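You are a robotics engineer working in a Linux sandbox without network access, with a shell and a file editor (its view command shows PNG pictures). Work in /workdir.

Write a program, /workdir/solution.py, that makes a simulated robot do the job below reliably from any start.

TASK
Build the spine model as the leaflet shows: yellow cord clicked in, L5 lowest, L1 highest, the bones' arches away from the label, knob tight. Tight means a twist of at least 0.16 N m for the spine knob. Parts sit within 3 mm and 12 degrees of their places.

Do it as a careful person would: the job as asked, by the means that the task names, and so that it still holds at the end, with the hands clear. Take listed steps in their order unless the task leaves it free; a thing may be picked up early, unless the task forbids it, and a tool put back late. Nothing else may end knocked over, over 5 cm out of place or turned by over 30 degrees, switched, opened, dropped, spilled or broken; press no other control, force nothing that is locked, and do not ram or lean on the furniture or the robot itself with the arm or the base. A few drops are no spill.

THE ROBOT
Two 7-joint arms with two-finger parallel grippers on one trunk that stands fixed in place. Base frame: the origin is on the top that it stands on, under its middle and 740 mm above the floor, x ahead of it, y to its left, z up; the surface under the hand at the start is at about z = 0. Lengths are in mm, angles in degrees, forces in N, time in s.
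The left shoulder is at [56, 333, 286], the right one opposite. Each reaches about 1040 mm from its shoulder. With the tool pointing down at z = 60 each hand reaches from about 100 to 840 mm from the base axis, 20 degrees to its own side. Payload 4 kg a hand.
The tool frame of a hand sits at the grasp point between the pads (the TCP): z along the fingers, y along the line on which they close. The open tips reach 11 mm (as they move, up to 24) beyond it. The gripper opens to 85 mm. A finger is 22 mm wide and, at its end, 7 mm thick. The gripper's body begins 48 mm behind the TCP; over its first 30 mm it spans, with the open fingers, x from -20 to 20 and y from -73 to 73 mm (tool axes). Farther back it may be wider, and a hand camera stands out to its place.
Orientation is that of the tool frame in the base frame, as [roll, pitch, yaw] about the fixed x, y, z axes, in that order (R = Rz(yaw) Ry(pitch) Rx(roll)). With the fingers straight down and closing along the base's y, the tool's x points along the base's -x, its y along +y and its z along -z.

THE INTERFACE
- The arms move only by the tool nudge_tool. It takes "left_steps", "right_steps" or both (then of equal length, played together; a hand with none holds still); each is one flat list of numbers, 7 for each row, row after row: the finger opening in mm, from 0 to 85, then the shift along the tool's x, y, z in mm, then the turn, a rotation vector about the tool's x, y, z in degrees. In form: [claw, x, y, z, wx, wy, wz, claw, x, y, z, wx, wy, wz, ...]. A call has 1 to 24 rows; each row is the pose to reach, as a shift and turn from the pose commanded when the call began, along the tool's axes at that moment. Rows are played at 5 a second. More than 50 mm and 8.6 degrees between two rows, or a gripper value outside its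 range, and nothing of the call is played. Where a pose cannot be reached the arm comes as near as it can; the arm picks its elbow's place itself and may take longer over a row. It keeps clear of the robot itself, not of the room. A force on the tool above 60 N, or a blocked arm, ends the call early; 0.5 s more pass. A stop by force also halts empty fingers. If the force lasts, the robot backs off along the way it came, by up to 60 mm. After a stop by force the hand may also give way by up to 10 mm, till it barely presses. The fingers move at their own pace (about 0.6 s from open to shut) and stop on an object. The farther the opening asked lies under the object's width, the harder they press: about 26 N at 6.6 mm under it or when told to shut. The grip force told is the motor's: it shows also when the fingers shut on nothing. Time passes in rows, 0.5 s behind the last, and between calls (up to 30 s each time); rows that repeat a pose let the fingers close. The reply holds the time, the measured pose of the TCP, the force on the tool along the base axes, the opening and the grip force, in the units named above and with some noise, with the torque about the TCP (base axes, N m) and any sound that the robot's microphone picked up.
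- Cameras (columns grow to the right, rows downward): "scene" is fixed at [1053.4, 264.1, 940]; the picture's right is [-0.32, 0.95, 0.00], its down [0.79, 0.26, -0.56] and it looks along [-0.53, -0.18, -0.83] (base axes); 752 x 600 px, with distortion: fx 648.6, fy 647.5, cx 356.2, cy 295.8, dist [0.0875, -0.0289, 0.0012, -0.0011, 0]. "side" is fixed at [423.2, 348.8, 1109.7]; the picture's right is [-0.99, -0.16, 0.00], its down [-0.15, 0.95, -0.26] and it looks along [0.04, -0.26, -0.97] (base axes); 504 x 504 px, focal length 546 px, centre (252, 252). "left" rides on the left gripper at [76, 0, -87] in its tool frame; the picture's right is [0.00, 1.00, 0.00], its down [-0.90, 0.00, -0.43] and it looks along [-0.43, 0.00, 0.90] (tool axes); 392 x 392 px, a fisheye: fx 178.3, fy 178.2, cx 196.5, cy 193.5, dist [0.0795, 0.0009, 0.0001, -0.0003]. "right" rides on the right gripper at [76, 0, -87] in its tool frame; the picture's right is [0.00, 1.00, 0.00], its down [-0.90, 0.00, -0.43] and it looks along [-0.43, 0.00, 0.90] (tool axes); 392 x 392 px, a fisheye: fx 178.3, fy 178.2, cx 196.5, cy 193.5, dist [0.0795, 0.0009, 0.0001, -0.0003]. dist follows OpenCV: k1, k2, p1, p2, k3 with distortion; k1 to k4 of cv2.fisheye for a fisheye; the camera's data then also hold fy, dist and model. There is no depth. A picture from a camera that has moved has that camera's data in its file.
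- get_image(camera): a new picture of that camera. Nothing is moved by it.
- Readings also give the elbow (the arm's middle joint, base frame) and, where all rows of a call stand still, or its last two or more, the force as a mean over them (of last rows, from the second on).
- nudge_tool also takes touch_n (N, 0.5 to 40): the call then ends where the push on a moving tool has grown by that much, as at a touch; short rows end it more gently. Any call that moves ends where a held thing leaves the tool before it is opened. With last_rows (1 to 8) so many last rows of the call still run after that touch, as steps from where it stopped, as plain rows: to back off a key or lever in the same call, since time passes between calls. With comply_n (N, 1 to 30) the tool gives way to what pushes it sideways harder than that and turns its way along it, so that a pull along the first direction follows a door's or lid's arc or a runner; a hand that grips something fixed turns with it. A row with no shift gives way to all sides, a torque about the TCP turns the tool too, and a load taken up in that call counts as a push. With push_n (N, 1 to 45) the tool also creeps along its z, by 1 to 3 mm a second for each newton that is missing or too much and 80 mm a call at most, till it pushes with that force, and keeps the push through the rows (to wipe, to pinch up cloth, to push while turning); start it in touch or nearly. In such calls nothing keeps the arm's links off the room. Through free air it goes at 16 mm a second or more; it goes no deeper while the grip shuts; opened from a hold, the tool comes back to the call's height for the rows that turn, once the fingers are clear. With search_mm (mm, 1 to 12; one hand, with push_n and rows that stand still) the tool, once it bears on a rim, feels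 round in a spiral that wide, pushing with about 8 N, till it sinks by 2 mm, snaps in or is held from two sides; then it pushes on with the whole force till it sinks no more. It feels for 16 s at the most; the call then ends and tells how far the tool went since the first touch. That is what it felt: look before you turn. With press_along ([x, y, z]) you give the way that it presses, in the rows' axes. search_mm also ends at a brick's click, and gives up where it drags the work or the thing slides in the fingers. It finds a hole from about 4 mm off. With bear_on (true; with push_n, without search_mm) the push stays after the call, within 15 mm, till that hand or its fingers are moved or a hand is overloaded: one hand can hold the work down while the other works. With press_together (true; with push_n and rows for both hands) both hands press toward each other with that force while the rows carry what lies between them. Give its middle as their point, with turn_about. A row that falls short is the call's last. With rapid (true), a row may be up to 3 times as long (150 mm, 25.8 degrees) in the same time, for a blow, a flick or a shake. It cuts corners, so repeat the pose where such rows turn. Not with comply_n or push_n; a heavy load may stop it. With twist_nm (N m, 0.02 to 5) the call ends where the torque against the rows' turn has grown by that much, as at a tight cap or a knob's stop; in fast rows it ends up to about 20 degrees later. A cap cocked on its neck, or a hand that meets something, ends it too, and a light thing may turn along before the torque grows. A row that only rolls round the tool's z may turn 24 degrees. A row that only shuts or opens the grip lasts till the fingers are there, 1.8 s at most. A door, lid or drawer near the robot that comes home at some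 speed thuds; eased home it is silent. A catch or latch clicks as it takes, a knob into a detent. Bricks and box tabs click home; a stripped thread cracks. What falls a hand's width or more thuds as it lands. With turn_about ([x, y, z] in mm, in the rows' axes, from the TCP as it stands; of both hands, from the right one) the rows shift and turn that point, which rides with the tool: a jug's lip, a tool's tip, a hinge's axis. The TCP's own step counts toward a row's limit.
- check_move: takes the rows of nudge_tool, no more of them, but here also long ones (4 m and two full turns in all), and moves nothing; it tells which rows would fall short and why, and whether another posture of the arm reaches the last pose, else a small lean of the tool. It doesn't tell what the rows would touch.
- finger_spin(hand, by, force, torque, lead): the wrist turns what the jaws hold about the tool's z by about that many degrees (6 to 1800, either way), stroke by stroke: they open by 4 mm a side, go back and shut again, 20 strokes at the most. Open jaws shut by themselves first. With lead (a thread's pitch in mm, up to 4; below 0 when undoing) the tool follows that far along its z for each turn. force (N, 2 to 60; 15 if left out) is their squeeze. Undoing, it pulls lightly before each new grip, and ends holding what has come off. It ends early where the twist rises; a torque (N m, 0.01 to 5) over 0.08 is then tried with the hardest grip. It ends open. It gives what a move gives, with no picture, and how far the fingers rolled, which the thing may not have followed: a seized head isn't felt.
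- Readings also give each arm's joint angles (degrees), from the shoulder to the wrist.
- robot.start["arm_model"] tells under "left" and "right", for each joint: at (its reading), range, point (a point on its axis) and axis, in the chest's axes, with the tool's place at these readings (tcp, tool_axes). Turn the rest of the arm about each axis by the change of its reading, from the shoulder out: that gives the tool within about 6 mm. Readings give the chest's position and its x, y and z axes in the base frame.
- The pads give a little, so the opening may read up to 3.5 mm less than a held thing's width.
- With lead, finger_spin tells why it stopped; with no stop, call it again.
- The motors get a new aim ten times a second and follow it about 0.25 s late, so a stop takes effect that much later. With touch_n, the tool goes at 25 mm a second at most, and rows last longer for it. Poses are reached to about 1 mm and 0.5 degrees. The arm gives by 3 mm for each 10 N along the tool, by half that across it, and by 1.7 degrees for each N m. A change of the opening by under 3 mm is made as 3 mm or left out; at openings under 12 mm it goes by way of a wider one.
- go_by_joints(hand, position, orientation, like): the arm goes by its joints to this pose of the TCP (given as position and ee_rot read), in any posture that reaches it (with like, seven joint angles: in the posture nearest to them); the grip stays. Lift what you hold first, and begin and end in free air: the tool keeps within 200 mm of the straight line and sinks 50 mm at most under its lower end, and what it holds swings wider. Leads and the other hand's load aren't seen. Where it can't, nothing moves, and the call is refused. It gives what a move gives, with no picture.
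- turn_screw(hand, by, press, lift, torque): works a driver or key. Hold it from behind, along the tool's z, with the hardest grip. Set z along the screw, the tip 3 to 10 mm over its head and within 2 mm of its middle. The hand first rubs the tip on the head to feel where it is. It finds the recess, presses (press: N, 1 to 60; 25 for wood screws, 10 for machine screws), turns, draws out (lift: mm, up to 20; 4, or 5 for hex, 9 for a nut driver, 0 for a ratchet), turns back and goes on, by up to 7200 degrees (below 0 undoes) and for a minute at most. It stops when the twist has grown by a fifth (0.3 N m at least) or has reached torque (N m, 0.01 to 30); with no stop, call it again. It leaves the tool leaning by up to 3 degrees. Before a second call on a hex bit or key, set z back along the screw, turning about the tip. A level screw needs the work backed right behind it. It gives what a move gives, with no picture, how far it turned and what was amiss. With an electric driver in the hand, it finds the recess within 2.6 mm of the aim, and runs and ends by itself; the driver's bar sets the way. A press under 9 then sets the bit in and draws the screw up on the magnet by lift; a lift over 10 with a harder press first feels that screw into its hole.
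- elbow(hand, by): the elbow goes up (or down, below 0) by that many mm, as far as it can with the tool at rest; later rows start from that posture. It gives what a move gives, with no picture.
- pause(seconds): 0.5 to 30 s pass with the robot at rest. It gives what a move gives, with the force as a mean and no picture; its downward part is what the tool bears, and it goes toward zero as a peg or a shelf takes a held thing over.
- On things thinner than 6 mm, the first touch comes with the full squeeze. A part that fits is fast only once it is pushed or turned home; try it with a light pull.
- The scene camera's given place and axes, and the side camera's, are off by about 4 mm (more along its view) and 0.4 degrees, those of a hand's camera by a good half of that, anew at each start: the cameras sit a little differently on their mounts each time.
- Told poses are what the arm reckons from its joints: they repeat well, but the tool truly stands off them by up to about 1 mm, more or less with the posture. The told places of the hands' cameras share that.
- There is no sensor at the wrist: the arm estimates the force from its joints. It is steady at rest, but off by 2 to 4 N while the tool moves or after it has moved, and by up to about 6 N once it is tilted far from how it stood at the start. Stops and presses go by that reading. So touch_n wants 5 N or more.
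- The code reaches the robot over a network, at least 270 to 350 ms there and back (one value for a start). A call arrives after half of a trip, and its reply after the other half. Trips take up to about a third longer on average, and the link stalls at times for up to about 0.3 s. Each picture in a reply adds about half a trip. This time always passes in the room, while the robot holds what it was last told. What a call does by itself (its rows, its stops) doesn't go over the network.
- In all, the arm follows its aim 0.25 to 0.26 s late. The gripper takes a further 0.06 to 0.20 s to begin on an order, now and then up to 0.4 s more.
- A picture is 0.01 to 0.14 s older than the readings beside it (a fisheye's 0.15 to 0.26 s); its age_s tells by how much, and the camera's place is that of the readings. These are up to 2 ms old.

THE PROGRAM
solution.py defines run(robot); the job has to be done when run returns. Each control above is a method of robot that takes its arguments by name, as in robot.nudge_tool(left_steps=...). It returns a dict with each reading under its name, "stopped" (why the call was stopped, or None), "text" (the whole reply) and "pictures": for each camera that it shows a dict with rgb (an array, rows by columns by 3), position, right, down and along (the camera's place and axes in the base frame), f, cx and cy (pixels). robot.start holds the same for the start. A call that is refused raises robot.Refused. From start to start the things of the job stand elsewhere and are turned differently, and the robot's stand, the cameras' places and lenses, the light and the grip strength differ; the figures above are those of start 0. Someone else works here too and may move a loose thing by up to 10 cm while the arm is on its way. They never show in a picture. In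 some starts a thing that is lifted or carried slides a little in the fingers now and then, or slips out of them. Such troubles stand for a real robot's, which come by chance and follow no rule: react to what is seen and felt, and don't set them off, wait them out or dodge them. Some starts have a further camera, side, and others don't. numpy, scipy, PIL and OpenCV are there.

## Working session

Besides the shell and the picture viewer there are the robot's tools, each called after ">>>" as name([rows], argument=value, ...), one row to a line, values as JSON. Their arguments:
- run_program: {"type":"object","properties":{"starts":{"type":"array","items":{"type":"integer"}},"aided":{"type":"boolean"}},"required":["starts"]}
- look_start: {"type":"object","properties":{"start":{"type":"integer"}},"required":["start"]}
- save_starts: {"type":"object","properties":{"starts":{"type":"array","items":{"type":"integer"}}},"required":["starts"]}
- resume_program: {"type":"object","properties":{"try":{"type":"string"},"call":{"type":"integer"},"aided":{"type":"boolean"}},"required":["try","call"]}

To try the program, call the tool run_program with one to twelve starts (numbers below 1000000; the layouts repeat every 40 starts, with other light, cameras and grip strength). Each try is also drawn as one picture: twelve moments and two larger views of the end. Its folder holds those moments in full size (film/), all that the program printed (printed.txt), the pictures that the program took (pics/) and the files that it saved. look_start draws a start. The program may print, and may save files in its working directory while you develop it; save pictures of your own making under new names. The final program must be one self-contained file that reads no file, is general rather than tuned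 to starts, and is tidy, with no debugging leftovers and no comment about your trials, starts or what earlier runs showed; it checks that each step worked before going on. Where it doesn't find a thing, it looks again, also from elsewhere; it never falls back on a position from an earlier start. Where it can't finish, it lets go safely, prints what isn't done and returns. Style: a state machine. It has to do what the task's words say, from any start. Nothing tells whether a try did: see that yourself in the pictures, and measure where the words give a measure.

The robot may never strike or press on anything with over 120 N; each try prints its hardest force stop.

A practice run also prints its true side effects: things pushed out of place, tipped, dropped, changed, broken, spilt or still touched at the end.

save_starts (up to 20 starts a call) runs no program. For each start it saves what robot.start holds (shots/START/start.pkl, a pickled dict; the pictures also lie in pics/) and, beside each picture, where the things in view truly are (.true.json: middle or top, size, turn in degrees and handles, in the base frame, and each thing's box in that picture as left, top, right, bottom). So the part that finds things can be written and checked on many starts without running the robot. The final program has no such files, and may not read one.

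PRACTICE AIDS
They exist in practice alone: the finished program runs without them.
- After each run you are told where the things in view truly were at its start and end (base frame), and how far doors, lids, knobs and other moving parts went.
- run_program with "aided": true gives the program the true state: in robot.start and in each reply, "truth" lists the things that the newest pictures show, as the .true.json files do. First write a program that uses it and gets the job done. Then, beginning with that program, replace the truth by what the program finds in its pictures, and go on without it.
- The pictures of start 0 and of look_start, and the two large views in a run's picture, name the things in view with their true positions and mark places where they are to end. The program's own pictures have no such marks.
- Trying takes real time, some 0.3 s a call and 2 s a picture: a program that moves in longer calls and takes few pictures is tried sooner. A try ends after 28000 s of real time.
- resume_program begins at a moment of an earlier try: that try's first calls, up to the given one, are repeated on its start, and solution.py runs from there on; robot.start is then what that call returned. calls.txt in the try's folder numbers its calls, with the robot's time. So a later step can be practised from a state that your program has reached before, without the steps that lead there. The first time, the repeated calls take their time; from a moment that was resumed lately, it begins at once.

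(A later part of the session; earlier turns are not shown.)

>>> run_program(starts=[81404,111])

```text
start 81404: the program ran to its end; ended at 1006 s after 376 calls; force stops 0; side effects: none; picture: runs/037_start81404/film.png
truly, at the start (base frame, mm): spine stand middle [559.0, 190.0, 121.0], turned -82.0 degrees; sacrum middle [248.0, 192.0, 18.0], turned -104.0 degrees; spinal disc middle [285.0, -68.0, 5.0], turned 169.0 degrees; vertebra middle [703.0, 142.0, 15.0], turned -109.0 degrees; spinal disc middle [92.0, -5.0, 5.0], turned -59.0 degrees; vertebra middle [702.0, -51.0, 15.0], turned 174.0 degrees; spinal disc middle [175.0, -66.0, 5.0], turned -176.0 degrees; vertebra middle [442.0, -122.0, 15.0], turned 10.0 degrees; spinal disc middle [410.0, 78.0, 5.0], turned -38.0 degrees; vertebra middle [572.0, -58.0, 15.0], turned -112.0 degrees; spinal disc middle [487.0, 47.0, 5.0], turned 85.0 degrees; vertebra middle [856.0, 44.0, 15.0], turned -5.0 degrees; spinal disc middle [396.0, -9.0, 5.0], turned -70.0 degrees; yellow nerve cord middle [298.0, 43.0, 96.0], turned -107.0 degrees; spine knob middle [353.0, -126.0, 8.0], turned 58.0 degrees; cord block middle [298.0, 43.0, 16.0], turned 163.0 degrees
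truly, at the end (base frame, mm): spine stand middle [559.0, 190.0, 121.0], turned -82.0 degrees; sacrum middle [569.0, 192.0, 38.0], turned -81.0 degrees; spinal disc middle [559.0, 190.0, 159.0], turned 101.0 degrees; vertebra middle [583.0, 194.0, 80.0], turned -81.0 degrees; spinal disc middle [559.0, 190.0, 225.0], turned 98.0 degrees; vertebra middle [584.0, 194.0, 113.0], turned -82.0 degrees; spinal disc middle [558.0, 190.0, 192.0], turned 100.0 degrees; vertebra middle [584.0, 195.0, 146.0], turned -79.0 degrees; spinal disc middle [559.0, 190.0, 93.0], turned 96.0 degrees; vertebra middle [584.0, 195.0, 179.0], turned -80.0 degrees; spinal disc middle [559.0, 190.0, 61.0], turned -82.0 degrees; vertebra middle [584.0, 194.0, 212.0], turned -82.0 degrees; spinal disc middle [558.0, 190.0, 126.0], turned 98.0 degrees; yellow nerve cord middle [586.0, 195.0, 134.0], turned 81.0 degrees; spine knob middle [559.0, 190.0, 238.0], turned -136.0 degrees; muscle stimulator middle [245.0, -790.0, 37.0], turned 0.0 degrees
The spine model is built.

start 111: the program ran to its end; ended at 1040 s after 379 calls; force stops 0; side effects: none; picture: runs/037_start111/film.png
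truly, at the start (base frame, mm): spine stand middle [437.0, 191.0, 121.0], turned 99.0 degrees; sacrum middle [293.0, -145.0, 18.0], turned -159.0 degrees; spinal disc middle [610.0, 192.0, 5.0], turned 169.0 degrees; vertebra middle [716.0, -31.0, 15.0], turned -91.0 degrees; spinal disc middle [281.0, 196.0, 5.0], turned 168.0 degrees; vertebra middle [889.0, 126.0, 15.0], turned -79.0 degrees; spinal disc middle [230.0, 61.0, 5.0], turned 3.0 degrees; vertebra middle [505.0, 33.0, 15.0], turned 32.0 degrees; spinal disc middle [388.0, -114.0, 5.0], turned -73.0 degrees; vertebra middle [570.0, -92.0, 15.0], turned -88.0 degrees; spinal disc middle [370.0, 68.0, 5.0], turned -27.0 degrees; vertebra middle [837.0, -74.0, 15.0], turned -14.0 degrees; spinal disc middle [156.0, 107.0, 5.0], turned 148.0 degrees; yellow nerve cord middle [162.0, -94.0, 96.0], turned -113.0 degrees; spine knob middle [104.0, 43.0, 8.0], turned -82.0 degrees; leaflet middle [730.0, -285.0, 133.0], turned 176.0 degrees
truly, at the end (base frame, mm): spine stand middle [437.0, 191.0, 121.0], turned 98.0 degrees; sacrum middle [426.0, 190.0, 38.0], turned 98.0 degrees; spinal disc middle [437.0, 191.0, 126.0], turned 99.0 degrees; vertebra middle [413.0, 188.0, 80.0], turned 99.0 degrees; spinal disc middle [437.0, 192.0, 93.0], turned 99.0 degrees; vertebra middle [412.0, 186.0, 113.0], turned 104.0 degrees; spinal disc middle [437.0, 191.0, 159.0], turned 99.0 degrees; vertebra middle [412.0, 187.0, 146.0], turned 99.0 degrees; spinal disc middle [437.0, 191.0, 225.0], turned -82.0 degrees; vertebra middle [412.0, 187.0, 179.0], turned 99.0 degrees; spinal disc middle [437.0, 191.0, 61.0], turned 98.0 degrees; vertebra middle [412.0, 187.0, 212.0], turned 98.0 degrees; spinal disc middle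 [437.0, 191.0, 192.0], turned 98.0 degrees; yellow nerve cord middle [409.0, 187.0, 134.0], turned -105.0 degrees; spine knob middle [437.0, 191.0, 238.0], turned -142.0 degrees; muscle stimulator middle [245.0, -790.0, 37.0], turned 0.0 degrees
The spine model is built.
```

```bash
cd /workdir; for s in 81404 111; do grep -E "spin|relevel|seated knob|search" runs/037_start$s/log.txt | cut -c1-200; done
```

```text
803 p77 spin 270.0  [559.0 189.8 263.8] [-0.15 -0.03 0.03] 90.3
824 p77 spin 270.0  [559.2 190.0 263.2] [-0.14 -0.22 0.15] 0.29
855 p77 spin 270.0  [559.3 190.0 262.7] [-0.10 -0.04 0.09] 90.5
876 p77 spin 270.0  [559.0 189.8 261.5] [-0.17 -0.18 0.12] 0.71
906 p77 spin 270.0  [559.2 189.3 261.2] [0.08 0.08 0.00] 90.9
927 p77 spin 270.0  [559.4 189.6 259.9] [-0.12 -0.34 0.11] 0.22
957 p77 spin 270.0  [559.2 190.1 259.1] [-0.30 -0.33 0.01] 90.2
985 p77 spin 235.0 the twist at the wrist rose to the torque asked for [558.8 189.4 258.6] [-0.15 -0.47 0.02] 65.3
997 p77 spin 2.00 the twist at the wrist rose to the torque asked for [559.0 189.6 258.9] [-0.20 -0.20 0.13] 62.2
1000 p78 seated knob 0.94
828 p82 spin 270.0  [436.9 192.6 263.7] [0.00 -0.26 -0.08] 90.1
850 p82 spin 270.0  [436.3 191.3 263.5] [-0.28 -0.08 -0.15] 0.52
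881 p82 spin 270.0  [437.2 191.8 263.0] [-0.31 0.04 -0.13] 90.5
903 p82 spin 270.0  [437.0 191.4 262.7] [-0.09 0.05 -0.06] 0.48
903 p82 relevel 262.7 260.9
935 p82 spin 270.0  [437.2 191.8 260.2] [-0.18 0.13 -0.04] 90.3
957 p82 spin 270.0  [437.5 191.5 260.1] [-0.18 -0.33 -0.04] 0.44
989 p82 spin 270.0  [437.4 191.6 260.0] [0.01 -0.07 0.00] 91.0
1018 p82 spin 234.0 the twist at the wrist rose to the torque asked for [438.0 192.6 260.1] [-0.27 -0.28 0.07] 69.8
1018 p82 relevel 260.1 258.0
1031 p82 spin 0.00 the twist at the wrist rose to the torque asked for [438.0 193.0 257.3] [-0.11 -0.17 -0.05] 69.3
1034 p83 seated knob 0.88
```

>>> run_program(starts=[15014,38455,62936,97217,148658,219379,333340,401501,555542,647423,778904,864465])

```text
start 15014: the program ran to its end; ended at 1073 s after 435 calls; force stops 0; side effects: none; picture: runs/038_start15014/film.png
truly, at the start (base frame, mm): spine stand middle [418.0, 12.0, 121.0], turned 177.0 degrees; sacrum middle [305.0, -123.0, 18.0], turned -124.0 degrees; spinal disc middle [224.0, 203.0, 5.0], turned 52.0 degrees; vertebra middle [492.0, 278.0, 15.0], turned 1.0 degrees; spinal disc middle [391.0, 215.0, 5.0], turned 148.0 degrees; vertebra middle [716.0, 74.0, 15.0], turned 179.0 degrees; spinal disc middle [220.0, -162.0, 5.0], turned 86.0 degrees; vertebra middle [562.0, 117.0, 15.0], turned 161.0 degrees; spinal disc middle [418.0, -192.0, 5.0], turned -155.0 degrees; vertebra middle [609.0, -44.0, 15.0], turned 153.0 degrees; spinal disc middle [392.0, 110.0, 5.0], turned 1.0 degrees; vertebra middle [755.0, -53.0, 15.0], turned -54.0 degrees; spinal disc middle [104.0, 5.0, 5.0], turned 108.0 degrees; yellow nerve cord middle [244.0, 51.0, 96.0], turned -83.0 degrees; spine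 knob middle [313.0, 153.0, 8.0], turned 136.0 degrees; leaflet middle [686.0, -242.0, 133.0], turned 175.0 degrees
truly, at the end (base frame, mm): spine stand middle [418.0, 12.0, 121.0], turned 177.0 degrees; sacrum middle [418.0, 1.0, 38.0], turned 177.0 degrees; spinal disc middle [419.0, 12.0, 159.0], turned 177.0 degrees; vertebra middle [415.0, -13.0, 80.0], turned 172.0 degrees; spinal disc middle [419.0, 12.0, 93.0], turned 177.0 degrees; vertebra middle [416.0, -13.0, 113.0], turned 175.0 degrees; spinal disc middle [419.0, 12.0, 126.0], turned 176.0 degrees; vertebra middle [416.0, -13.0, 146.0], turned 174.0 degrees; spinal disc middle [418.0, 12.0, 225.0], turned -3.0 degrees; vertebra middle [417.0, -14.0, 179.0], turned 178.0 degrees; spinal disc middle [418.0, 12.0, 61.0], turned 0.0 degrees; vertebra middle [417.0, -14.0, 212.0], turned 177.0 degrees; spinal disc middle [419.0, 12.0, 192.0], turned 177.0 degrees; yellow nerve cord middle [417.0, -16.0, 134.0], turned 5.0 degrees; spine knob middle [418.0, 12.0, 238.0], turned -84.0 degrees; muscle stimulator middle [245.0, -790.0, 37.0], turned 0.0 degrees
The disc seems to have been moved.
Setback in carry: the L2 has slipped from the fingers.
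The spine model is built.

start 38455: the program ran to its end; ended at 1102 s after 424 calls; force stops 0; side effects: none; picture: runs/038_start38455/film.png
truly, at the start (base frame, mm): spine stand middle [437.0, 22.0, 121.0], turned 176.0 degrees; sacrum middle [247.0, 264.0, 18.0], turned -172.0 degrees; spinal disc middle [443.0, 181.0, 5.0], turned -104.0 degrees; vertebra middle [733.0, 78.0, 15.0], turned 83.0 degrees; spinal disc middle [190.0, 82.0, 5.0], turned 126.0 degrees; vertebra middle [742.0, -50.0, 15.0], turned -132.0 degrees; spinal disc middle [474.0, -93.0, 5.0], turned 37.0 degrees; vertebra middle [607.0, 104.0, 15.0], turned 173.0 degrees; spinal disc middle [241.0, -192.0, 5.0], turned 26.0 degrees; vertebra middle [597.0, -39.0, 15.0], turned -68.0 degrees; spinal disc middle [302.0, 144.0, 5.0], turned 172.0 degrees; vertebra middle [875.0, 115.0, 15.0], turned -81.0 degrees; spinal disc middle [319.0, -60.0, 5.0], turned 87.0 degrees; yellow nerve cord middle [164.0, -39.0, 96.0], turned -115.0 degrees; spine knob middle [240.0, 12.0, 8.0], turned -49.0 degrees; leaflet middle [699.0, -283.0, 133.0], turned -179.0 degrees
truly, at the end (base frame, mm): spine stand middle [437.0, 22.0, 121.0], turned 174.0 degrees; sacrum middle [436.0, 12.0, 38.0], turned 176.0 degrees; spinal disc middle [437.0, 23.0, 126.0], turned -5.0 degrees; vertebra middle [434.0, -2.0, 80.0], turned 174.0 degrees; spinal disc middle [437.0, 23.0, 192.0], turned 175.0 degrees; vertebra middle [434.0, -2.0, 113.0], turned 175.0 degrees; spinal disc middle [436.0, 22.0, 61.0], turned 169.0 degrees; vertebra middle [437.0, -3.0, 146.0], turned -180.0 degrees; spinal disc middle [436.0, 22.0, 225.0], turned 175.0 degrees; vertebra middle [434.0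, -3.0, 179.0], turned 175.0 degrees; spinal disc middle [437.0, 22.0, 159.0], turned -6.0 degrees; vertebra middle [434.0, -3.0, 212.0], turned 175.0 degrees; spinal disc middle [436.0, 23.0, 93.0], turned -5.0 degrees; yellow nerve cord middle [435.0, -5.0, 134.0], turned -29.0 degrees; spine knob middle [437.0, 22.0, 238.0], turned 93.0 degrees; muscle stimulator middle [245.0, -790.0, 37.0], turned 0.0 degrees
Setback in approach: the L5 is not where it was.
The spine model is built.

start 62936: the program ran to its end; ended at 1016 s after 409 calls; force stops 0; side effects: none; picture: runs/038_start62936/film.png
truly, at the start (base frame, mm): spine stand middle [427.0, 0.0, 121.0], turned 179.0 degrees; sacrum middle [87.0, 213.0, 18.0], turned 177.0 degrees; spinal disc middle [172.0, 193.0, 5.0], turned -78.0 degrees; vertebra middle [519.0, 200.0, 15.0], turned 36.0 degrees; spinal disc middle [107.0, -114.0, 5.0], turned -97.0 degrees; vertebra middle [619.0, -88.0, 15.0], turned 151.0 degrees; spinal disc middle [289.0, -174.0, 5.0], turned 139.0 degrees; vertebra middle [683.0, 177.0, 15.0], turned -14.0 degrees; spinal disc middle [304.0, 45.0, 5.0], turned 77.0 degrees; vertebra middle [588.0, 55.0, 15.0], turned -3.0 degrees; spinal disc middle [407.0, -173.0, 5.0], turned 48.0 degrees; vertebra middle [880.0, 19.0, 15.0], turned -163.0 degrees; spinal disc middle [396.0, 153.0, 5.0], turned -56.0 degrees; yellow nerve cord middle [201.0, -172.0, 96.0], turned -59.0 degrees; spine knob middle [122.0, 7.0, 8.0], turned -81.0 degrees; cord block middle [201.0, -172.0, 16.0], turned -149.0 degrees
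truly, at the end (base frame, mm): spine stand middle [427.0, 0.0, 121.0], turned 179.0 degrees; sacrum middle [427.0, -12.0, 38.0], turned 179.0 degrees; spinal disc middle [427.0, 0.0, 225.0], turned 0.0 degrees; vertebra middle [427.0, -26.0, 80.0], turned 179.0 degrees; spinal disc middle [427.0, 0.0, 192.0], turned -1.0 degrees; vertebra middle [426.0, -25.0, 113.0], turned 179.0 degrees; spinal disc middle [427.0, 0.0, 159.0], turned 174.0 degrees; vertebra middle [426.0, -26.0, 146.0], turned 180.0 degrees; spinal disc middle [427.0, -1.0, 61.0], turned 179.0 degrees; vertebra middle [426.0, -26.0, 179.0], turned 180.0 degrees; spinal disc middle [427.0, -1.0, 126.0], turned 179.0 degrees; vertebra middle [426.0, -26.0, 212.0], turned 180.0 degrees; spinal disc middle [427.0, 0.0, 93.0], turned -1.0 degrees; yellow nerve cord middle [426.0, -29.0, 134.0], turned 31.0 degrees; spine knob middle [427.0, 0.0, 238.0], turned -37.0 degrees; muscle stimulator middle [245.0, -790.0, 37.0], turned 0.0 degrees
Setback in carry: the disc has slipped from the fingers.
The spine model is built.

start 97217: the program ran to its end; ended at 1150 s after 466 calls; force stops 0; side effects: none; picture: runs/038_start97217/film.png
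truly, at the start (base frame, mm): spine stand middle [394.0, 31.0, 121.0], turned -179.0 degrees; sacrum middle [365.0, -240.0, 18.0], turned -144.0 degrees; spinal disc middle [451.0, -138.0, 5.0], turned 49.0 degrees; vertebra middle [702.0, 53.0, 15.0], turned -44.0 degrees; spinal disc middle [116.0, 205.0, 5.0], turned 162.0 degrees; vertebra middle [722.0, -100.0, 15.0], turned 109.0 degrees; spinal disc middle [217.0, 78.0, 5.0], turned 2.0 degrees; vertebra middle [448.0, 198.0, 15.0], turned 9.0 degrees; spinal disc middle [569.0, 7.0, 5.0], turned 43.0 degrees; vertebra middle [574.0, 151.0, 15.0], turned 4.0 degrees; spinal disc middle [384.0, -118.0, 5.0], turned -81.0 degrees; vertebra middle [782.0, 193.0, 15.0], turned 20.0 degrees; spinal disc middle [138.0, 20.0, 5.0], turned -41.0 degrees; yellow nerve cord middle [264.0, -114.0, 96.0], turned -75.0 degrees; spine knob middle [105.0, -119.0, 8.0], turned 45.0 degrees; cord block middle [264.0, -114.0, 16.0], turned -165.0 degrees
truly, at the end (base frame, mm): spine stand middle [394.0, 31.0, 121.0], turned -179.0 degrees; sacrum middle [394.0, 20.0, 38.0], turned -179.0 degrees; spinal disc middle [394.0, 31.0, 159.0], turned 180.0 degrees; vertebra middle [395.0, 7.0, 80.0], turned -179.0 degrees; spinal disc middle [394.0, 31.0, 225.0], turned -179.0 degrees; vertebra middle [395.0, 6.0, 113.0], turned -179.0 degrees; spinal disc middle [394.0, 32.0, 126.0], turned -179.0 degrees; vertebra middle [394.0, 6.0, 146.0], turned 180.0 degrees; spinal disc middle [394.0, 31.0, 93.0], turned -179.0 degrees; vertebra middle [394.0, 6.0, 179.0], turned 180.0 degrees; spinal disc middle [394.0, 31.0, 61.0], turned 1.0 degrees; vertebra middle [396.0, 5.0, 212.0], turned -177.0 degrees; spinal disc middle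 [394.0, 31.0, 192.0], turned 0.0 degrees; yellow nerve cord middle [394.0, 3.0, 134.0], turned 16.0 degrees; spine knob middle [394.0, 31.0, 238.0], turned -176.0 degrees; muscle stimulator middle [245.0, -790.0, 37.0], turned 0.0 degrees
Setback in pick: the L4 has slipped from the fingers.
Setback in carry: the L4 has slipped from the fingers.
Setback in approach: the disc is not where it was.
The spine model is built.

start 148658: the program ran to its end; ended at 941 s after 371 calls; force stops 0; side effects: none; picture: runs/038_start148658/film.png
truly, at the start (base frame, mm): spine stand middle [455.0, 11.0, 121.0], turned -161.0 degrees; sacrum middle [469.0, 237.0, 18.0], turned -95.0 degrees; spinal disc middle [288.0, -26.0, 5.0], turned 139.0 degrees; vertebra middle [859.0, 242.0, 15.0], turned -81.0 degrees; spinal disc middle [170.0, 53.0, 5.0], turned -71.0 degrees; vertebra middle [800.0, -5.0, 15.0], turned -8.0 degrees; spinal disc middle [261.0, 174.0, 5.0], turned -39.0 degrees; vertebra middle [636.0, 218.0, 15.0], turned 12.0 degrees; spinal disc middle [580.0, 96.0, 5.0], turned -146.0 degrees; vertebra middle [612.0, -59.0, 15.0], turned -54.0 degrees; spinal disc middle [402.0, 197.0, 5.0], turned 83.0 degrees; vertebra middle [946.0, 10.0, 15.0], turned 56.0 degrees; spinal disc middle [254.0, 75.0, 5.0], turned 167.0 degrees; yellow nerve cord middle [253.0, -113.0, 96.0], turned -99.0 degrees; spine knob middle [334.0, -139.0, 8.0], turned 4.0 degrees; cord block middle [253.0, -113.0, 16.0], turned 171.0 degrees
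truly, at the end (base frame, mm): spine stand middle [455.0, 11.0, 121.0], turned -161.0 degrees; sacrum middle [459.0, 0.0, 38.0], turned -162.0 degrees; spinal disc middle [455.0, 11.0, 93.0], turned -161.0 degrees; vertebra middle [461.0, -14.0, 80.0], turned -167.0 degrees; spinal disc middle [455.0, 11.0, 225.0], turned 20.0 degrees; vertebra middle [463.0, -13.0, 113.0], turned -162.0 degrees; spinal disc middle [455.0, 11.0, 192.0], turned 18.0 degrees; vertebra middle [465.0, -13.0, 146.0], turned -156.0 degrees; spinal disc middle [455.0, 11.0, 61.0], turned 18.0 degrees; vertebra middle [464.0, -13.0, 179.0], turned -160.0 degrees; spinal disc middle [455.0, 11.0, 126.0], turned -157.0 degrees; vertebra middle [463.0, -14.0, 212.0], turned -161.0 degrees; spinal disc middle [455.0, 10.0, 159.0], turned -161.0 degrees; yellow nerve cord middle [464.0, -16.0, 134.0], turned 11.0 degrees; spine knob middle [455.0, 11.0, 238.0], turned 145.0 degrees; muscle stimulator middle [295.0, -790.0, 37.0], turned 0.0 degrees
The spine model is built.

start 219379: the program ran to its end; ended at 1021 s after 421 calls; force stops 0; side effects: none; picture: runs/038_start219379/film.png
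truly, at the start (base frame, mm): spine stand middle [442.0, 39.0, 121.0], turned 175.0 degrees; sacrum middle [274.0, 180.0, 18.0], turned 77.0 degrees; spinal disc middle [545.0, 209.0, 5.0], turned -23.0 degrees; vertebra middle [712.0, 155.0, 15.0], turned 154.0 degrees; spinal disc middle [292.0, 43.0, 5.0], turned -6.0 degrees; vertebra middle [682.0, -12.0, 15.0], turned -3.0 degrees; spinal disc middle [92.0, 6.0, 5.0], turned -63.0 degrees; vertebra middle [570.0, 32.0, 15.0], turned -179.0 degrees; spinal disc middle [382.0, -194.0, 5.0], turned 100.0 degrees; vertebra middle [503.0, -92.0, 15.0], turned 174.0 degrees; spinal disc middle [199.0, -185.0, 5.0], turned -82.0 degrees; vertebra middle [909.0, 87.0, 15.0], turned 115.0 degrees; spinal disc middle [439.0, 208.0, 5.0], turned 67.0 degrees; yellow nerve cord middle [145.0, -82.0, 96.0], turned -94.0 degrees; spine knob middle [173.0, 2.0, 8.0], turned 72.0 degrees; leaflet middle [729.0, -279.0, 133.0], turned 176.0 degrees
truly, at the end (base frame, mm): spine stand middle [442.0, 39.0, 121.0], turned 175.0 degrees; sacrum middle [441.0, 28.0, 38.0], turned 176.0 degrees; spinal disc middle [442.0, 40.0, 159.0], turned -4.0 degrees; vertebra middle [441.0, 15.0, 80.0], turned 177.0 degrees; vertebra middle [443.0, 14.0, 113.0], turned -179.0 degrees; spinal disc middle [442.0, 39.0, 225.0], turned 176.0 degrees; vertebra middle [440.0, 14.0, 146.0], turned 175.0 degrees; spinal disc middle [442.0, 40.0, 126.0], turned 177.0 degrees; vertebra middle [440.0, 14.0, 179.0], turned 175.0 degrees; spinal disc middle [442.0, 39.0, 192.0], turned -5.0 degrees; vertebra middle [440.0, 14.0, 212.0], turned 176.0 degrees; spinal disc middle [442.0, 40.0, 93.0], turned 177.0 degrees; yellow nerve cord middle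 [440.0, 11.0, 134.0], turned -8.0 degrees; spine knob middle [442.0, 39.0, 238.0], turned 177.0 degrees; muscle stimulator middle [245.0, -790.0, 37.0], turned 0.0 degrees; lead chart middle [490.0, -559.0, 89.0], turned 0.0 degrees
Setback in approach: the left arm did not get where it was sent.
The spine model is built.

start 333340: the program ran to its end; ended at 1052 s after 404 calls; force stops 0; side effects: none; picture: runs/038_start333340/film.png
truly, at the start (base frame, mm): spine stand middle [579.0, 5.0, 121.0], turned -11.0 degrees; sacrum middle [280.0, -27.0, 18.0], turned -169.0 degrees; spinal disc middle [222.0, 292.0, 5.0], turned -110.0 degrees; vertebra middle [535.0, 284.0, 15.0], turned 36.0 degrees; spinal disc middle [59.0, 83.0, 5.0], turned 79.0 degrees; vertebra middle [677.0, 187.0, 15.0], turned -5.0 degrees; spinal disc middle [176.0, 195.0, 5.0], turned -93.0 degrees; vertebra middle [284.0, 95.0, 15.0], turned -7.0 degrees; spinal disc middle [419.0, 194.0, 5.0], turned -122.0 degrees; vertebra middle [422.0, -68.0, 15.0], turned -5.0 degrees; spinal disc middle [438.0, 41.0, 5.0], turned -44.0 degrees; vertebra middle [818.0, -48.0, 15.0], turned -16.0 degrees; spinal disc middle [289.0, 215.0, 5.0], turned -79.0 degrees; yellow nerve cord middle [177.0, -23.0, 96.0], turned -106.0 degrees; spine knob middle [275.0, -194.0, 8.0], turned -39.0 degrees; cord block middle [177.0, -23.0, 16.0], turned 164.0 degrees
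truly, at the end (base frame, mm): spine stand middle [579.0, 5.0, 121.0], turned -11.0 degrees; sacrum middle [582.0, 15.0, 38.0], turned -11.0 degrees; spinal disc middle [580.0, 5.0, 192.0], turned 168.0 degrees; vertebra middle [583.0, 29.0, 80.0], turned -8.0 degrees; spinal disc middle [580.0, 5.0, 225.0], turned -11.0 degrees; vertebra middle [585.0, 29.0, 113.0], turned -12.0 degrees; spinal disc middle [580.0, 5.0, 159.0], turned 171.0 degrees; vertebra middle [585.0, 30.0, 146.0], turned -12.0 degrees; spinal disc middle [579.0, 5.0, 93.0], turned 172.0 degrees; vertebra middle [584.0, 30.0, 179.0], turned -11.0 degrees; spinal disc middle [579.0, 4.0, 61.0], turned 171.0 degrees; vertebra middle [584.0, 30.0, 212.0], turned -9.0 degrees; spinal disc middle [579.0, 5.0, 126.0], turned 168.0 degrees; yellow nerve cord middle [585.0, 32.0, 134.0], turned 154.0 degrees; spine knob middle [579.0, 5.0, 238.0], turned 168.0 degrees; muscle stimulator middle [245.0, -790.0, 37.0], turned 0.0 degrees
Setback in carry: the L3 has slipped from the fingers.
The spine model is built.

start 401501: the program ran to its end; ended at 1078 s after 410 calls; force stops 0; side effects: none; picture: runs/038_start401501/film.png
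truly, at the start (base frame, mm): spine stand middle [425.0, 12.0, 121.0], turned -159.0 degrees; sacrum middle [253.0, 44.0, 18.0], turned 46.0 degrees; spinal disc middle [394.0, 180.0, 5.0], turned -80.0 degrees; vertebra middle [705.0, 147.0, 15.0], turned -119.0 degrees; spinal disc middle [311.0, 218.0, 5.0], turned 176.0 degrees; vertebra middle [736.0, -71.0, 15.0], turned -141.0 degrees; spinal disc middle [228.0, 285.0, 5.0], turned -145.0 degrees; vertebra middle [497.0, 180.0, 15.0], turned 2.0 degrees; spinal disc middle [349.0, -233.0, 5.0], turned -41.0 degrees; vertebra middle [574.0, -121.0, 15.0], turned -164.0 degrees; spinal disc middle [464.0, -120.0, 5.0], turned -10.0 degrees; vertebra middle [878.0, 27.0, 15.0], turned -62.0 degrees; spinal disc middle [284.0, -60.0, 5.0], turned -69.0 degrees; yellow nerve cord middle [149.0, -34.0, 96.0], turned -93.0 degrees; spine knob middle [342.0, 312.0, 8.0], turned 161.0 degrees; leaflet middle [623.0, -296.0, 133.0], turned 179.0 degrees
truly, at the end (base frame, mm): spine stand middle [425.0, 12.0, 121.0], turned -159.0 degrees; sacrum middle [429.0, 2.0, 38.0], turned -159.0 degrees; spinal disc middle [425.0, 12.0, 126.0], turned 21.0 degrees; vertebra middle [432.0, -12.0, 80.0], turned -164.0 degrees; spinal disc middle [425.0, 13.0, 159.0], turned -159.0 degrees; vertebra middle [432.0, -12.0, 113.0], turned -164.0 degrees; spinal disc middle [425.0, 13.0, 192.0], turned 18.0 degrees; vertebra middle [432.0, -12.0, 146.0], turned -163.0 degrees; spinal disc middle [425.0, 13.0, 225.0], turned 21.0 degrees; vertebra middle [434.0, -11.0, 179.0], turned -159.0 degrees; spinal disc middle [425.0, 13.0, 61.0], turned 21.0 degrees; vertebra middle [434.0, -11.0, 212.0], turned -159.0 degrees;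 spinal disc middle [425.0, 12.0, 93.0], turned -160.0 degrees; yellow nerve cord middle [435.0, -14.0, 134.0], turned 19.0 degrees; spine knob middle [425.0, 12.0, 238.0], turned -96.0 degrees; muscle stimulator middle [245.0, -790.0, 37.0], turned 0.0 degrees
Setback in carry: the L5 has slipped from the fingers.
The spine model is built.

start 555542: the program ran to its end; ended at 940 s after 369 calls; force stops 0; side effects: none; picture: runs/038_start555542/film.png
truly, at the start (base frame, mm): spine stand middle [434.0, -3.0, 121.0], turned 162.0 degrees; sacrum middle [397.0, -178.0, 18.0], turned -116.0 degrees; spinal disc middle [440.0, 135.0, 5.0], turned -52.0 degrees; vertebra middle [755.0, 103.0, 15.0], turned -162.0 degrees; spinal disc middle [181.0, -211.0, 5.0], turned 57.0 degrees; vertebra middle [689.0, -107.0, 15.0], turned -91.0 degrees; spinal disc middle [152.0, 46.0, 5.0], turned 59.0 degrees; vertebra middle [608.0, 87.0, 15.0], turned 175.0 degrees; spinal disc middle [284.0, -63.0, 5.0], turned 179.0 degrees; vertebra middle [582.0, -76.0, 15.0], turned 178.0 degrees; spinal disc middle [423.0, 238.0, 5.0], turned 43.0 degrees; vertebra middle [933.0, 34.0, 15.0], turned -47.0 degrees; spinal disc middle [284.0, -116.0, 5.0], turned -178.0 degrees; yellow nerve cord middle [287.0, 28.0, 96.0], turned -61.0 degrees; spine knob middle [337.0, 141.0, 8.0], turned -108.0 degrees; leaflet middle [691.0, -274.0, 133.0], turned -176.0 degrees
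truly, at the end (base frame, mm): spine stand middle [434.0, -3.0, 121.0], turned 161.0 degrees; sacrum middle [431.0, -14.0, 38.0], turned 162.0 degrees; spinal disc middle [434.0, -4.0, 61.0], turned -18.0 degrees; vertebra middle [425.0, -26.0, 80.0], turned 157.0 degrees; spinal disc middle [435.0, -3.0, 225.0], turned 161.0 degrees; vertebra middle [427.0, -27.0, 113.0], turned 165.0 degrees; spinal disc middle [435.0, -4.0, 192.0], turned 161.0 degrees; vertebra middle [425.0, -27.0, 146.0], turned 157.0 degrees; spinal disc middle [434.0, -4.0, 93.0], turned -18.0 degrees; vertebra middle [426.0, -28.0, 179.0], turned 161.0 degrees; spinal disc middle [435.0, -4.0, 159.0], turned 161.0 degrees; vertebra middle [427.0, -28.0, 212.0], turned 162.0 degrees; spinal disc middle [434.0, -3.0, 126.0], turned -15.0 degrees; yellow nerve cord middle [425.0, -30.0, 134.0], turned 11.0 degrees; spine knob middle [434.0, -3.0, 238.0], turned 32.0 degrees; muscle stimulator middle [245.0, -790.0, 37.0], turned 0.0 degrees
The spine model is built.

start 647423: the program ran to its end; ended at 1040 s after 413 calls; force stops 0; side effects: none; picture: runs/038_start647423/film.png
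truly, at the start (base frame, mm): spine stand middle [444.0, -47.0, 121.0], turned 91.0 degrees; sacrum middle [80.0, -168.0, 18.0], turned 176.0 degrees; spinal disc middle [283.0, 169.0, 5.0], turned -89.0 degrees; vertebra middle [782.0, 149.0, 15.0], turned 24.0 degrees; spinal disc middle [227.0, 81.0, 5.0], turned 42.0 degrees; vertebra middle [604.0, 22.0, 15.0], turned -173.0 degrees; spinal disc middle [129.0, 91.0, 5.0], turned -174.0 degrees; vertebra middle [464.0, 144.0, 15.0], turned -83.0 degrees; spinal disc middle [382.0, 59.0, 5.0], turned -178.0 degrees; vertebra middle [605.0, -93.0, 15.0], turned 73.0 degrees; spinal disc middle [235.0, 269.0, 5.0], turned -179.0 degrees; vertebra middle [875.0, -10.0, 15.0], turned 9.0 degrees; spinal disc middle [225.0, -159.0, 5.0], turned -42.0 degrees; yellow nerve cord middle [210.0, -59.0, 96.0], turned -100.0 degrees; spine knob middle [129.0, 4.0, 8.0], turned -104.0 degrees; leaflet middle [633.0, -286.0, 133.0], turned 177.0 degrees
truly, at the end (base frame, mm): spine stand middle [444.0, -48.0, 121.0], turned 91.0 degrees; sacrum middle [434.0, -48.0, 38.0], turned 91.0 degrees; spinal disc middle [445.0, -47.0, 159.0], turned -90.0 degrees; vertebra middle [420.0, -47.0, 80.0], turned 89.0 degrees; spinal disc middle [444.0, -47.0, 126.0], turned 95.0 degrees; vertebra middle [419.0, -47.0, 113.0], turned 89.0 degrees; spinal disc middle [445.0, -47.0, 192.0], turned -89.0 degrees; vertebra middle [419.0, -50.0, 146.0], turned 95.0 degrees; spinal disc middle [445.0, -48.0, 61.0], turned 89.0 degrees; vertebra middle [419.0, -47.0, 179.0], turned 88.0 degrees; spinal disc middle [445.0, -47.0, 225.0], turned 91.0 degrees; vertebra middle [419.0, -48.0, 212.0], turned 91.0 degrees; spinal disc middle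 [445.0, -48.0, 93.0], turned -88.0 degrees; yellow nerve cord middle [417.0, -48.0, 134.0], turned -99.0 degrees; spine knob middle [444.0, -48.0, 238.0], turned -68.0 degrees; muscle stimulator middle [245.0, -790.0, 37.0], turned 0.0 degrees
Setback in carry: the L5 has slipped from the fingers.
Setback in approach: the L1 is not where it was.
The spine model is built.

start 778904: the program ran to its end; ended at 1728 s after 811 calls; force stops 0; side effects: none; picture: runs/038_start778904/film.png
truly, at the start (base frame, mm): spine stand middle [596.0, 10.0, 121.0], turned 84.0 degrees; sacrum middle [345.0, 264.0, 18.0], turned 159.0 degrees; spinal disc middle [473.0, -19.0, 5.0], turned 79.0 degrees; vertebra middle [748.0, 70.0, 15.0], turned -29.0 degrees; spinal disc middle [389.0, 73.0, 5.0], turned 93.0 degrees; vertebra middle [771.0, -79.0, 15.0], turned 158.0 degrees; spinal disc middle [177.0, 94.0, 5.0], turned 170.0 degrees; vertebra middle [573.0, 205.0, 15.0], turned 120.0 degrees; spinal disc middle [413.0, 178.0, 5.0], turned 172.0 degrees; vertebra middle [452.0, -133.0, 15.0], turned 71.0 degrees; spinal disc middle [203.0, -208.0, 5.0], turned -34.0 degrees; vertebra middle [898.0, 131.0, 15.0], turned 114.0 degrees; spinal disc middle [476.0, 63.0, 5.0], turned -169.0 degrees; yellow nerve cord middle [186.0, 22.0, 96.0], turned -100.0 degrees; spine knob middle [405.0, -11.0, 8.0], turned 80.0 degrees; leaflet middle [754.0, -281.0, 133.0], turned -175.0 degrees
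truly, at the end (base frame, mm): spine stand middle [596.0, 10.0, 121.0], turned 84.0 degrees; sacrum middle [585.0, 12.0, 38.0], turned 83.0 degrees; spinal disc middle [596.0, 10.0, 61.0], turned -97.0 degrees; vertebra middle [571.0, 14.0, 80.0], turned 81.0 degrees; spinal disc middle [596.0, 10.0, 126.0], turned 83.0 degrees; vertebra middle [571.0, 15.0, 113.0], turned 78.0 degrees; spinal disc middle [596.0, 10.0, 192.0], turned -96.0 degrees; vertebra middle [571.0, 12.0, 146.0], turned 84.0 degrees; spinal disc middle [596.0, 10.0, 159.0], turned 83.0 degrees; vertebra middle [571.0, 13.0, 179.0], turned 83.0 degrees; spinal disc middle [596.0, 10.0, 225.0], turned -96.0 degrees; vertebra middle [570.0, 13.0, 212.0], turned 84.0 degrees; spinal disc middle [596.0, 10.0, 93.0], turned -95.0 degrees; yellow nerve cord middle [568.0, 14.0, 134.0], turned -106.0 degrees; spine knob middle [596.0, 10.0, 238.0], turned 180.0 degrees; muscle stimulator middle [295.0, -790.0, 37.0], turned 0.0 degrees
Setback in carry: the disc has slipped from the fingers.
Setback in carry: the L2 has slipped from the fingers.
Setback in pick: the L2 has slipped from the fingers.
Setback in thread: the L2 does not go onto the rod.
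Setback in thread: the L2 does not go onto the rod.
Setback in thread: the L2 does not go onto the rod.
Setback in thread: the L2 does not go onto the rod.
Setback in pick: the L2 has slipped from the fingers.
Setback in pick: the L1 has slipped from the fingers.
The spine model is built.

start 864465: the program ran to its end; ended at 1067 s after 410 calls; force stops 0; side effects: none; picture: runs/038_start864465/film.png
truly, at the start (base frame, mm): spine stand middle [469.0, 44.0, 121.0], turned -176.0 degrees; sacrum middle [418.0, -125.0, 18.0], turned 142.0 degrees; spinal disc middle [482.0, 206.0, 5.0], turned -178.0 degrees; vertebra middle [788.0, 193.0, 15.0], turned 11.0 degrees; spinal disc middle [251.0, -148.0, 5.0], turned -91.0 degrees; vertebra middle [794.0, -30.0, 15.0], turned 102.0 degrees; spinal disc middle [372.0, 277.0, 5.0], turned -98.0 degrees; vertebra middle [651.0, 99.0, 15.0], turned -75.0 degrees; spinal disc middle [347.0, -27.0, 5.0], turned 18.0 degrees; vertebra middle [666.0, -56.0, 15.0], turned -63.0 degrees; spinal disc middle [402.0, 176.0, 5.0], turned 110.0 degrees; vertebra middle [953.0, 66.0, 15.0], turned -60.0 degrees; spinal disc middle [250.0, 50.0, 5.0], turned 173.0 degrees; yellow nerve cord middle [259.0, -51.0, 96.0], turned -101.0 degrees; spine knob middle [221.0, 152.0, 8.0], turned -29.0 degrees; cord block middle [259.0, -51.0, 16.0], turned 169.0 degrees
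truly, at the end (base frame, mm): spine stand middle [469.0, 44.0, 121.0], turned -176.0 degrees; sacrum middle [470.0, 33.0, 38.0], turned -172.0 degrees; spinal disc middle [469.0, 44.0, 93.0], turned 4.0 degrees; vertebra middle [471.0, 20.0, 80.0], turned -176.0 degrees; spinal disc middle [469.0, 45.0, 225.0], turned 4.0 degrees; vertebra middle [470.0, 19.0, 113.0], turned -178.0 degrees; spinal disc middle [469.0, 44.0, 192.0], turned 5.0 degrees; vertebra middle [471.0, 19.0, 146.0], turned -177.0 degrees; spinal disc middle [469.0, 44.0, 126.0], turned -177.0 degrees; vertebra middle [471.0, 19.0, 179.0], turned -175.0 degrees; spinal disc middle [468.0, 44.0, 61.0], turned -176.0 degrees; vertebra middle [471.0, 19.0, 212.0], turned -176.0 degrees; spinal disc middle [469.0, 44.0, 159.0], turned 5.0 degrees; yellow nerve cord middle [473.0, 16.0, 134.0], turned -6.0 degrees; spine knob middle [469.0, 44.0, 238.0], turned 117.0 degrees; muscle stimulator middle [295.0, -790.0, 37.0], turned 0.0 degrees
Setback in carry: the L3 has slipped from the fingers.
The spine model is built.
```

```bash
cd /workdir; grep -n "plan L2" runs/038_start778904/log.txt | cut -c1-170; awk '/plan L2/{f=1} f' runs/038_start778904/log.txt | grep -v "drift\|stand \[" | head -48 | cut -c1-170; echo; grep -B4 -A1 SETBACK runs/038_start219379/log.txt | cut -c1-420
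```

```text
117:521 p62 plan L2 left  [0.00 0.00 14.0] 90.0 0.00 [478.6 -141.7 26.5] 208.3 [596.4 10.5 281.5] 204.9 4 13 [26.8 51.5 -9.00 26.7 7.10 102.1 -25.8]
129:590 p72 plan L2 right  [0.00 0.00 14.0] 90.0 0.00 [652.0 -122.5 26.5] 193.3 [596.4 10.3 281.5] 218.8 5 15 [-57.7 21.5 7.50 66.3 -2.90 92.1 32.6]
131:632 p80 plan L2 right  [0.00 0.00 14.0] 90.0 0.00 [651.7 -122.9 26.5] 191.3 [596.4 10.9 281.5] 218.8 5 15 [38.1 49.9 23.1 30.8 -17.9 101.1 -93.9]
134:647 p82 plan L2 right  [0.00 0.00 14.0] 90.0 0.00 [660.1 -120.7 26.5] 192.4 [596.4 10.9 281.5] 218.8 5 19 [22.1 48.9 10.8 31.4 -8.20 100.2 -8.50]
145:726 p92 plan L2 right  [0.00 0.00 14.0] 90.0 0.00 [654.7 -103.3 26.5] 168.7 [596.4 10.2 281.5] 218.8 5 19 [-47.3 22.4 24.7 66.4 -9.30 93.2 37.9]
147:739 p94 plan L2 right  [0.00 0.00 14.0] 90.0 0.00 [663.2 -101.2 26.5] 171.5 [596.4 10.2 281.5] 218.8 5 19 [22.0 49.9 5.40 29.4 -4.20 100.8 12.8]
191:843 p108 plan L2 right  [0.00 0.00 14.0] 90.0 0.00 [467.9 -108.7 26.5] 170.9 [598.8 10.2 281.5] 218.9 5 18 [31.3 21.7 4.90 79.6 -2.00 79.0 10.8]
237:948 p122 plan L2 right  [0.00 0.00 14.0] 90.0 0.00 [443.6 -144.9 26.5] 171.6 [598.8 10.3 281.5] 219.1 6 13 [31.7 16.5 8.60 87.2 -2.60 76.5 11.7]
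282:1051 p136 plan L2 right  [0.00 0.00 14.0] 90.0 0.00 [453.3 -103.7 26.5] 169.8 [598.9 10.4 281.5] 218.9 4 17 [31.4 20.1 2.40 81.9 -0.80 78.1 9.60]
327:1155 p150 plan L2 right  [0.00 0.00 14.0] 90.0 0.00 [424.5 -134.5 26.5] 170.5 [598.5 10.1 281.5] 218.6 4 17 [32.6 15.2 5.70 88.8 -1.40 76.3 10.6]
340:1210 p160 plan L2 left  [0.00 0.00 14.0] 90.0 0.00 [429.2 -151.3 26.5] 242.0 [596.4 10.4 281.5] 203.9 5 16 [35.5 31.3 -21.6 62.1 11.4 88.2 35.4]
521 p62 plan L2 left  [0.00 0.00 14.0] 90.0 0.00 [478.6 -141.7 26.5] 208.3 [596.4 10.5 281.5] 204.9 4 13 [26.8 51.5 -9.00 26.7 7.10 102.1 -25.8]
528 p64 near L2 [-1.69 0.42 0.00] 0.71 1.00
534 p64 grip L2 46.8 [-0.80 0.23 0.28]
538 p64   short left [596.4 10.5 281.5] 204.9 0.00 [539.4 -113.9 207.4] [39.7 54.0 -10.0 39.7 8.20 86.5 -28.4] [325.0 117.0 533.8] 0, 0.0, 1.0]]
stopped in row 6 (left hand): the held thing left the tool; the commanded pose is now the measured one
538 p64   reply carry [539.4 -113.9 207.4] 0.00 (stopped in row 6 (left hand): the held thing left the tool; the commanded pose is now the measured one)
538 p64 SLIP L2 [540.4 -114.2 180.6] 0.00
538 p64 SETBACK carry the L2 has slipped from the fingers 
571 p72 survey 8 [596.4 10.3 0.00] 83.6 leaflet 0.88 [752.0 -184.0 0.00] -176.0 ((disc [203.1 -207.7]) (disc [178.4 95.2]) (knob [406.2 -10.5]) (L2 [627.1 -125.2]) (L1 [8
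590 p72 plan L2 right  [0.00 0.00 14.0] 90.0 0.00 [652.0 -122.5 26.5] 193.3 [596.4 10.3 281.5] 218.8 5 15 [-57.7 21.5 7.50 66.3 -2.90 92.1 32.6]
632 p80 mount [0.19 -12.4 -1.47 -2.19 0.08 -0.03] 0.37 ((disc 5) (knob 5) (stand 3) (disc 3) (L2 3))
632 p80 plan L2 right  [0.00 0.00 14.0] 90.0 0.00 [651.7 -122.9 26.5] 191.3 [596.4 10.9 281.5] 218.8 5 15 [38.1 49.9 23.1 30.8 -17.9 101.1 -93.9]
644 p82 near L2 [8.33 2.19 0.00] -1.20 1.00
647 p82 plan L2 right  [0.00 0.00 14.0] 90.0 0.00 [660.1 -120.7 26.5] 192.4 [596.4 10.9 281.5] 218.8 5 19 [22.1 48.9 10.8 31.4 -8.20 100.2 -8.50]
652 p84 near L2 [-0.61 -0.30 0.00] -0.36 1.00
658 p84 grip L2 46.8 [0.35 0.12 0.58]
659 p84   short right [659.5 -121.0 71.5] 192.7 0.00 [660.0 -120.9 72.8] [23.7 56.7 10.8 59.0 -9.90 65.1 -7.20] [385.0 -193.0 515.9] 0, 0.0, 1.0]]
stopped in row 5 (right hand): the held thing left the tool; the commanded pose is now the measured one
659 p84   reply pick [660.0 -120.9 72.8] 31.2 (stopped in row 5 (right hand): the held thing left the tool; the commanded pose is now the measured one)
659 p84 SLIP L2 [659.7 -121.0 45.7] 31.2
659 p84 SETBACK pick the L2 has slipped from the fingers 
705 p92 survey 8 [596.4 10.2 0.00] 83.6 leaflet 0.88 [752.0 -184.0 0.00] -176.0 ((disc [202.9 -207.8]) (disc [177.8 94.8]) (knob [405.8 -10.5]) (L2 [633.6 -116.6]) (L1 [9
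726 p92 plan L2 right  [0.00 0.00 14.0] 90.0 0.00 [654.7 -103.3 26.5] 168.7 [596.4 10.2 281.5] 218.8 5 19 [-47.3 22.4 24.7 66.4 -9.30 93.2 37.9]
736 p94 near L2 [8.52 2.09 0.00] -2.86 1.00
739 p94 plan L2 right  [0.00 0.00 14.0] 90.0 0.00 [663.2 -101.2 26.5] 171.5 [596.4 10.2 281.5] 218.8 5 19 [22.0 49.9 5.40 29.4 -4.20 100.8 12.8]
744 p96 near L2 [0.04 -0.32 0.00] 0.26 1.00
750 p96 grip L2 46.8 [-0.28 -0.07 0.18]
757 p97 held L2 0.98 [1.14 0.11 -0.93] [-0.02 -1.70 -0.51]
761 p97 stud L2 [0.00 0.00] [-0.58 0.01 242.1] [0.30 0.10 0.00]
763 p98 held L2 0.98 [0.20 -0.00 -2.05] [-0.02 -1.86 0.33]
767 p98 stud L2 [0.00 0.00] [-0.00 0.30 241.8] [-0.20 0.60 2.30]
768 p99 held L2 0.98 [1.53 -0.29 -1.94] [-0.03 -1.85 -0.30]
773 p99 stud L2 [-0.99 0.11] [0.40 0.89 242.2] [-0.70 -0.60 0.80]
774 p100 held L2 1.00 [0.77 -0.38 -2.24] [-0.04 -1.84 0.21]
779 p100 stud L2 [0.99 -0.11] [-0.27 -1.47 241.9] [-1.40 1.20 0.10]
780 p101 held L2 0.98 [1.33 0.50 -1.38] [-0.00 -1.79 0.15]
785 p101 stud L2 [0.21 1.79] [1.48 0.15 242.0] [-0.30 0.20 0.40]
786 p102 held L2 0.98 [0.61 -0.14 -1.69] [-0.01 -1.91 -0.17]
791 p102 stud L2 [-0.19 -1.79] [-1.29 0.42 241.8] [-0.50 0.40 0.60]
793 p103 held L2 0.98 [0.88 0.17 -1.80] [0.00 -1.79 0.30]
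797 p103 stud L2 [-1.99 0.24] [0.58 1.34 242.1] [-0.40 0.90 0.50]
799 p104 held L2 1.00 [0.84 0.05 -1.85] [-0.01 -1.85 0.10]
803 p104 stud L2 [1.99 -0.23] [0.30 -2.63 242.1] [-0.20 -0.50 -0.50]
805 p105 held L2 0.98 [1.08 0.05 -1.93] [-0.02 -1.80 -0.33]
809 p105 stud L2 [-1.08 2.13] [1.81 1.68 241.9] [-0.70 -0.10 -0.10]
810 p106 held L2 1.00 [0.92 -0.09 -1.68] [-0.02 -1.73 -0.17]
815 p106 stud L2 [1.08 -2.12] [-1.84 -1.38 242.0] [0.20 0.80 -0.20]
817 p107 held L2 0.98 [1.19 0.08 -1.93] [-0.01 -1.88 0.13]

619 p72 rod (0 0 0) [-0.48 0.36 198.0] 197.5 [-0.90 -0.90 1.40]
624 p73 seated L1 1.00 0.00 0.32
624 p73 plan disc left fetch [0.00 0.00 5.00] 270 -35 [93.6 7.32 25.9] 111.0 [284.8 -70.9 70.9] 141.4 0 8 [56.5 22.4 37.4 82.6 -14.1 79.4 -103.3]
639 p74   short left [116.7 19.0 62.7] 106.6 -35.0 [118.5 17.6 109.4] [175.4 -67.3 94.5 131.6 51.3 42.8 43.0] [445.0 349.1 454.1] 0, 0.0, 1.0]]
639 p74 SETBACK approach the left arm did not get where it was sent 
668 p79   drift left [-0.30 2.70 0.40]
```

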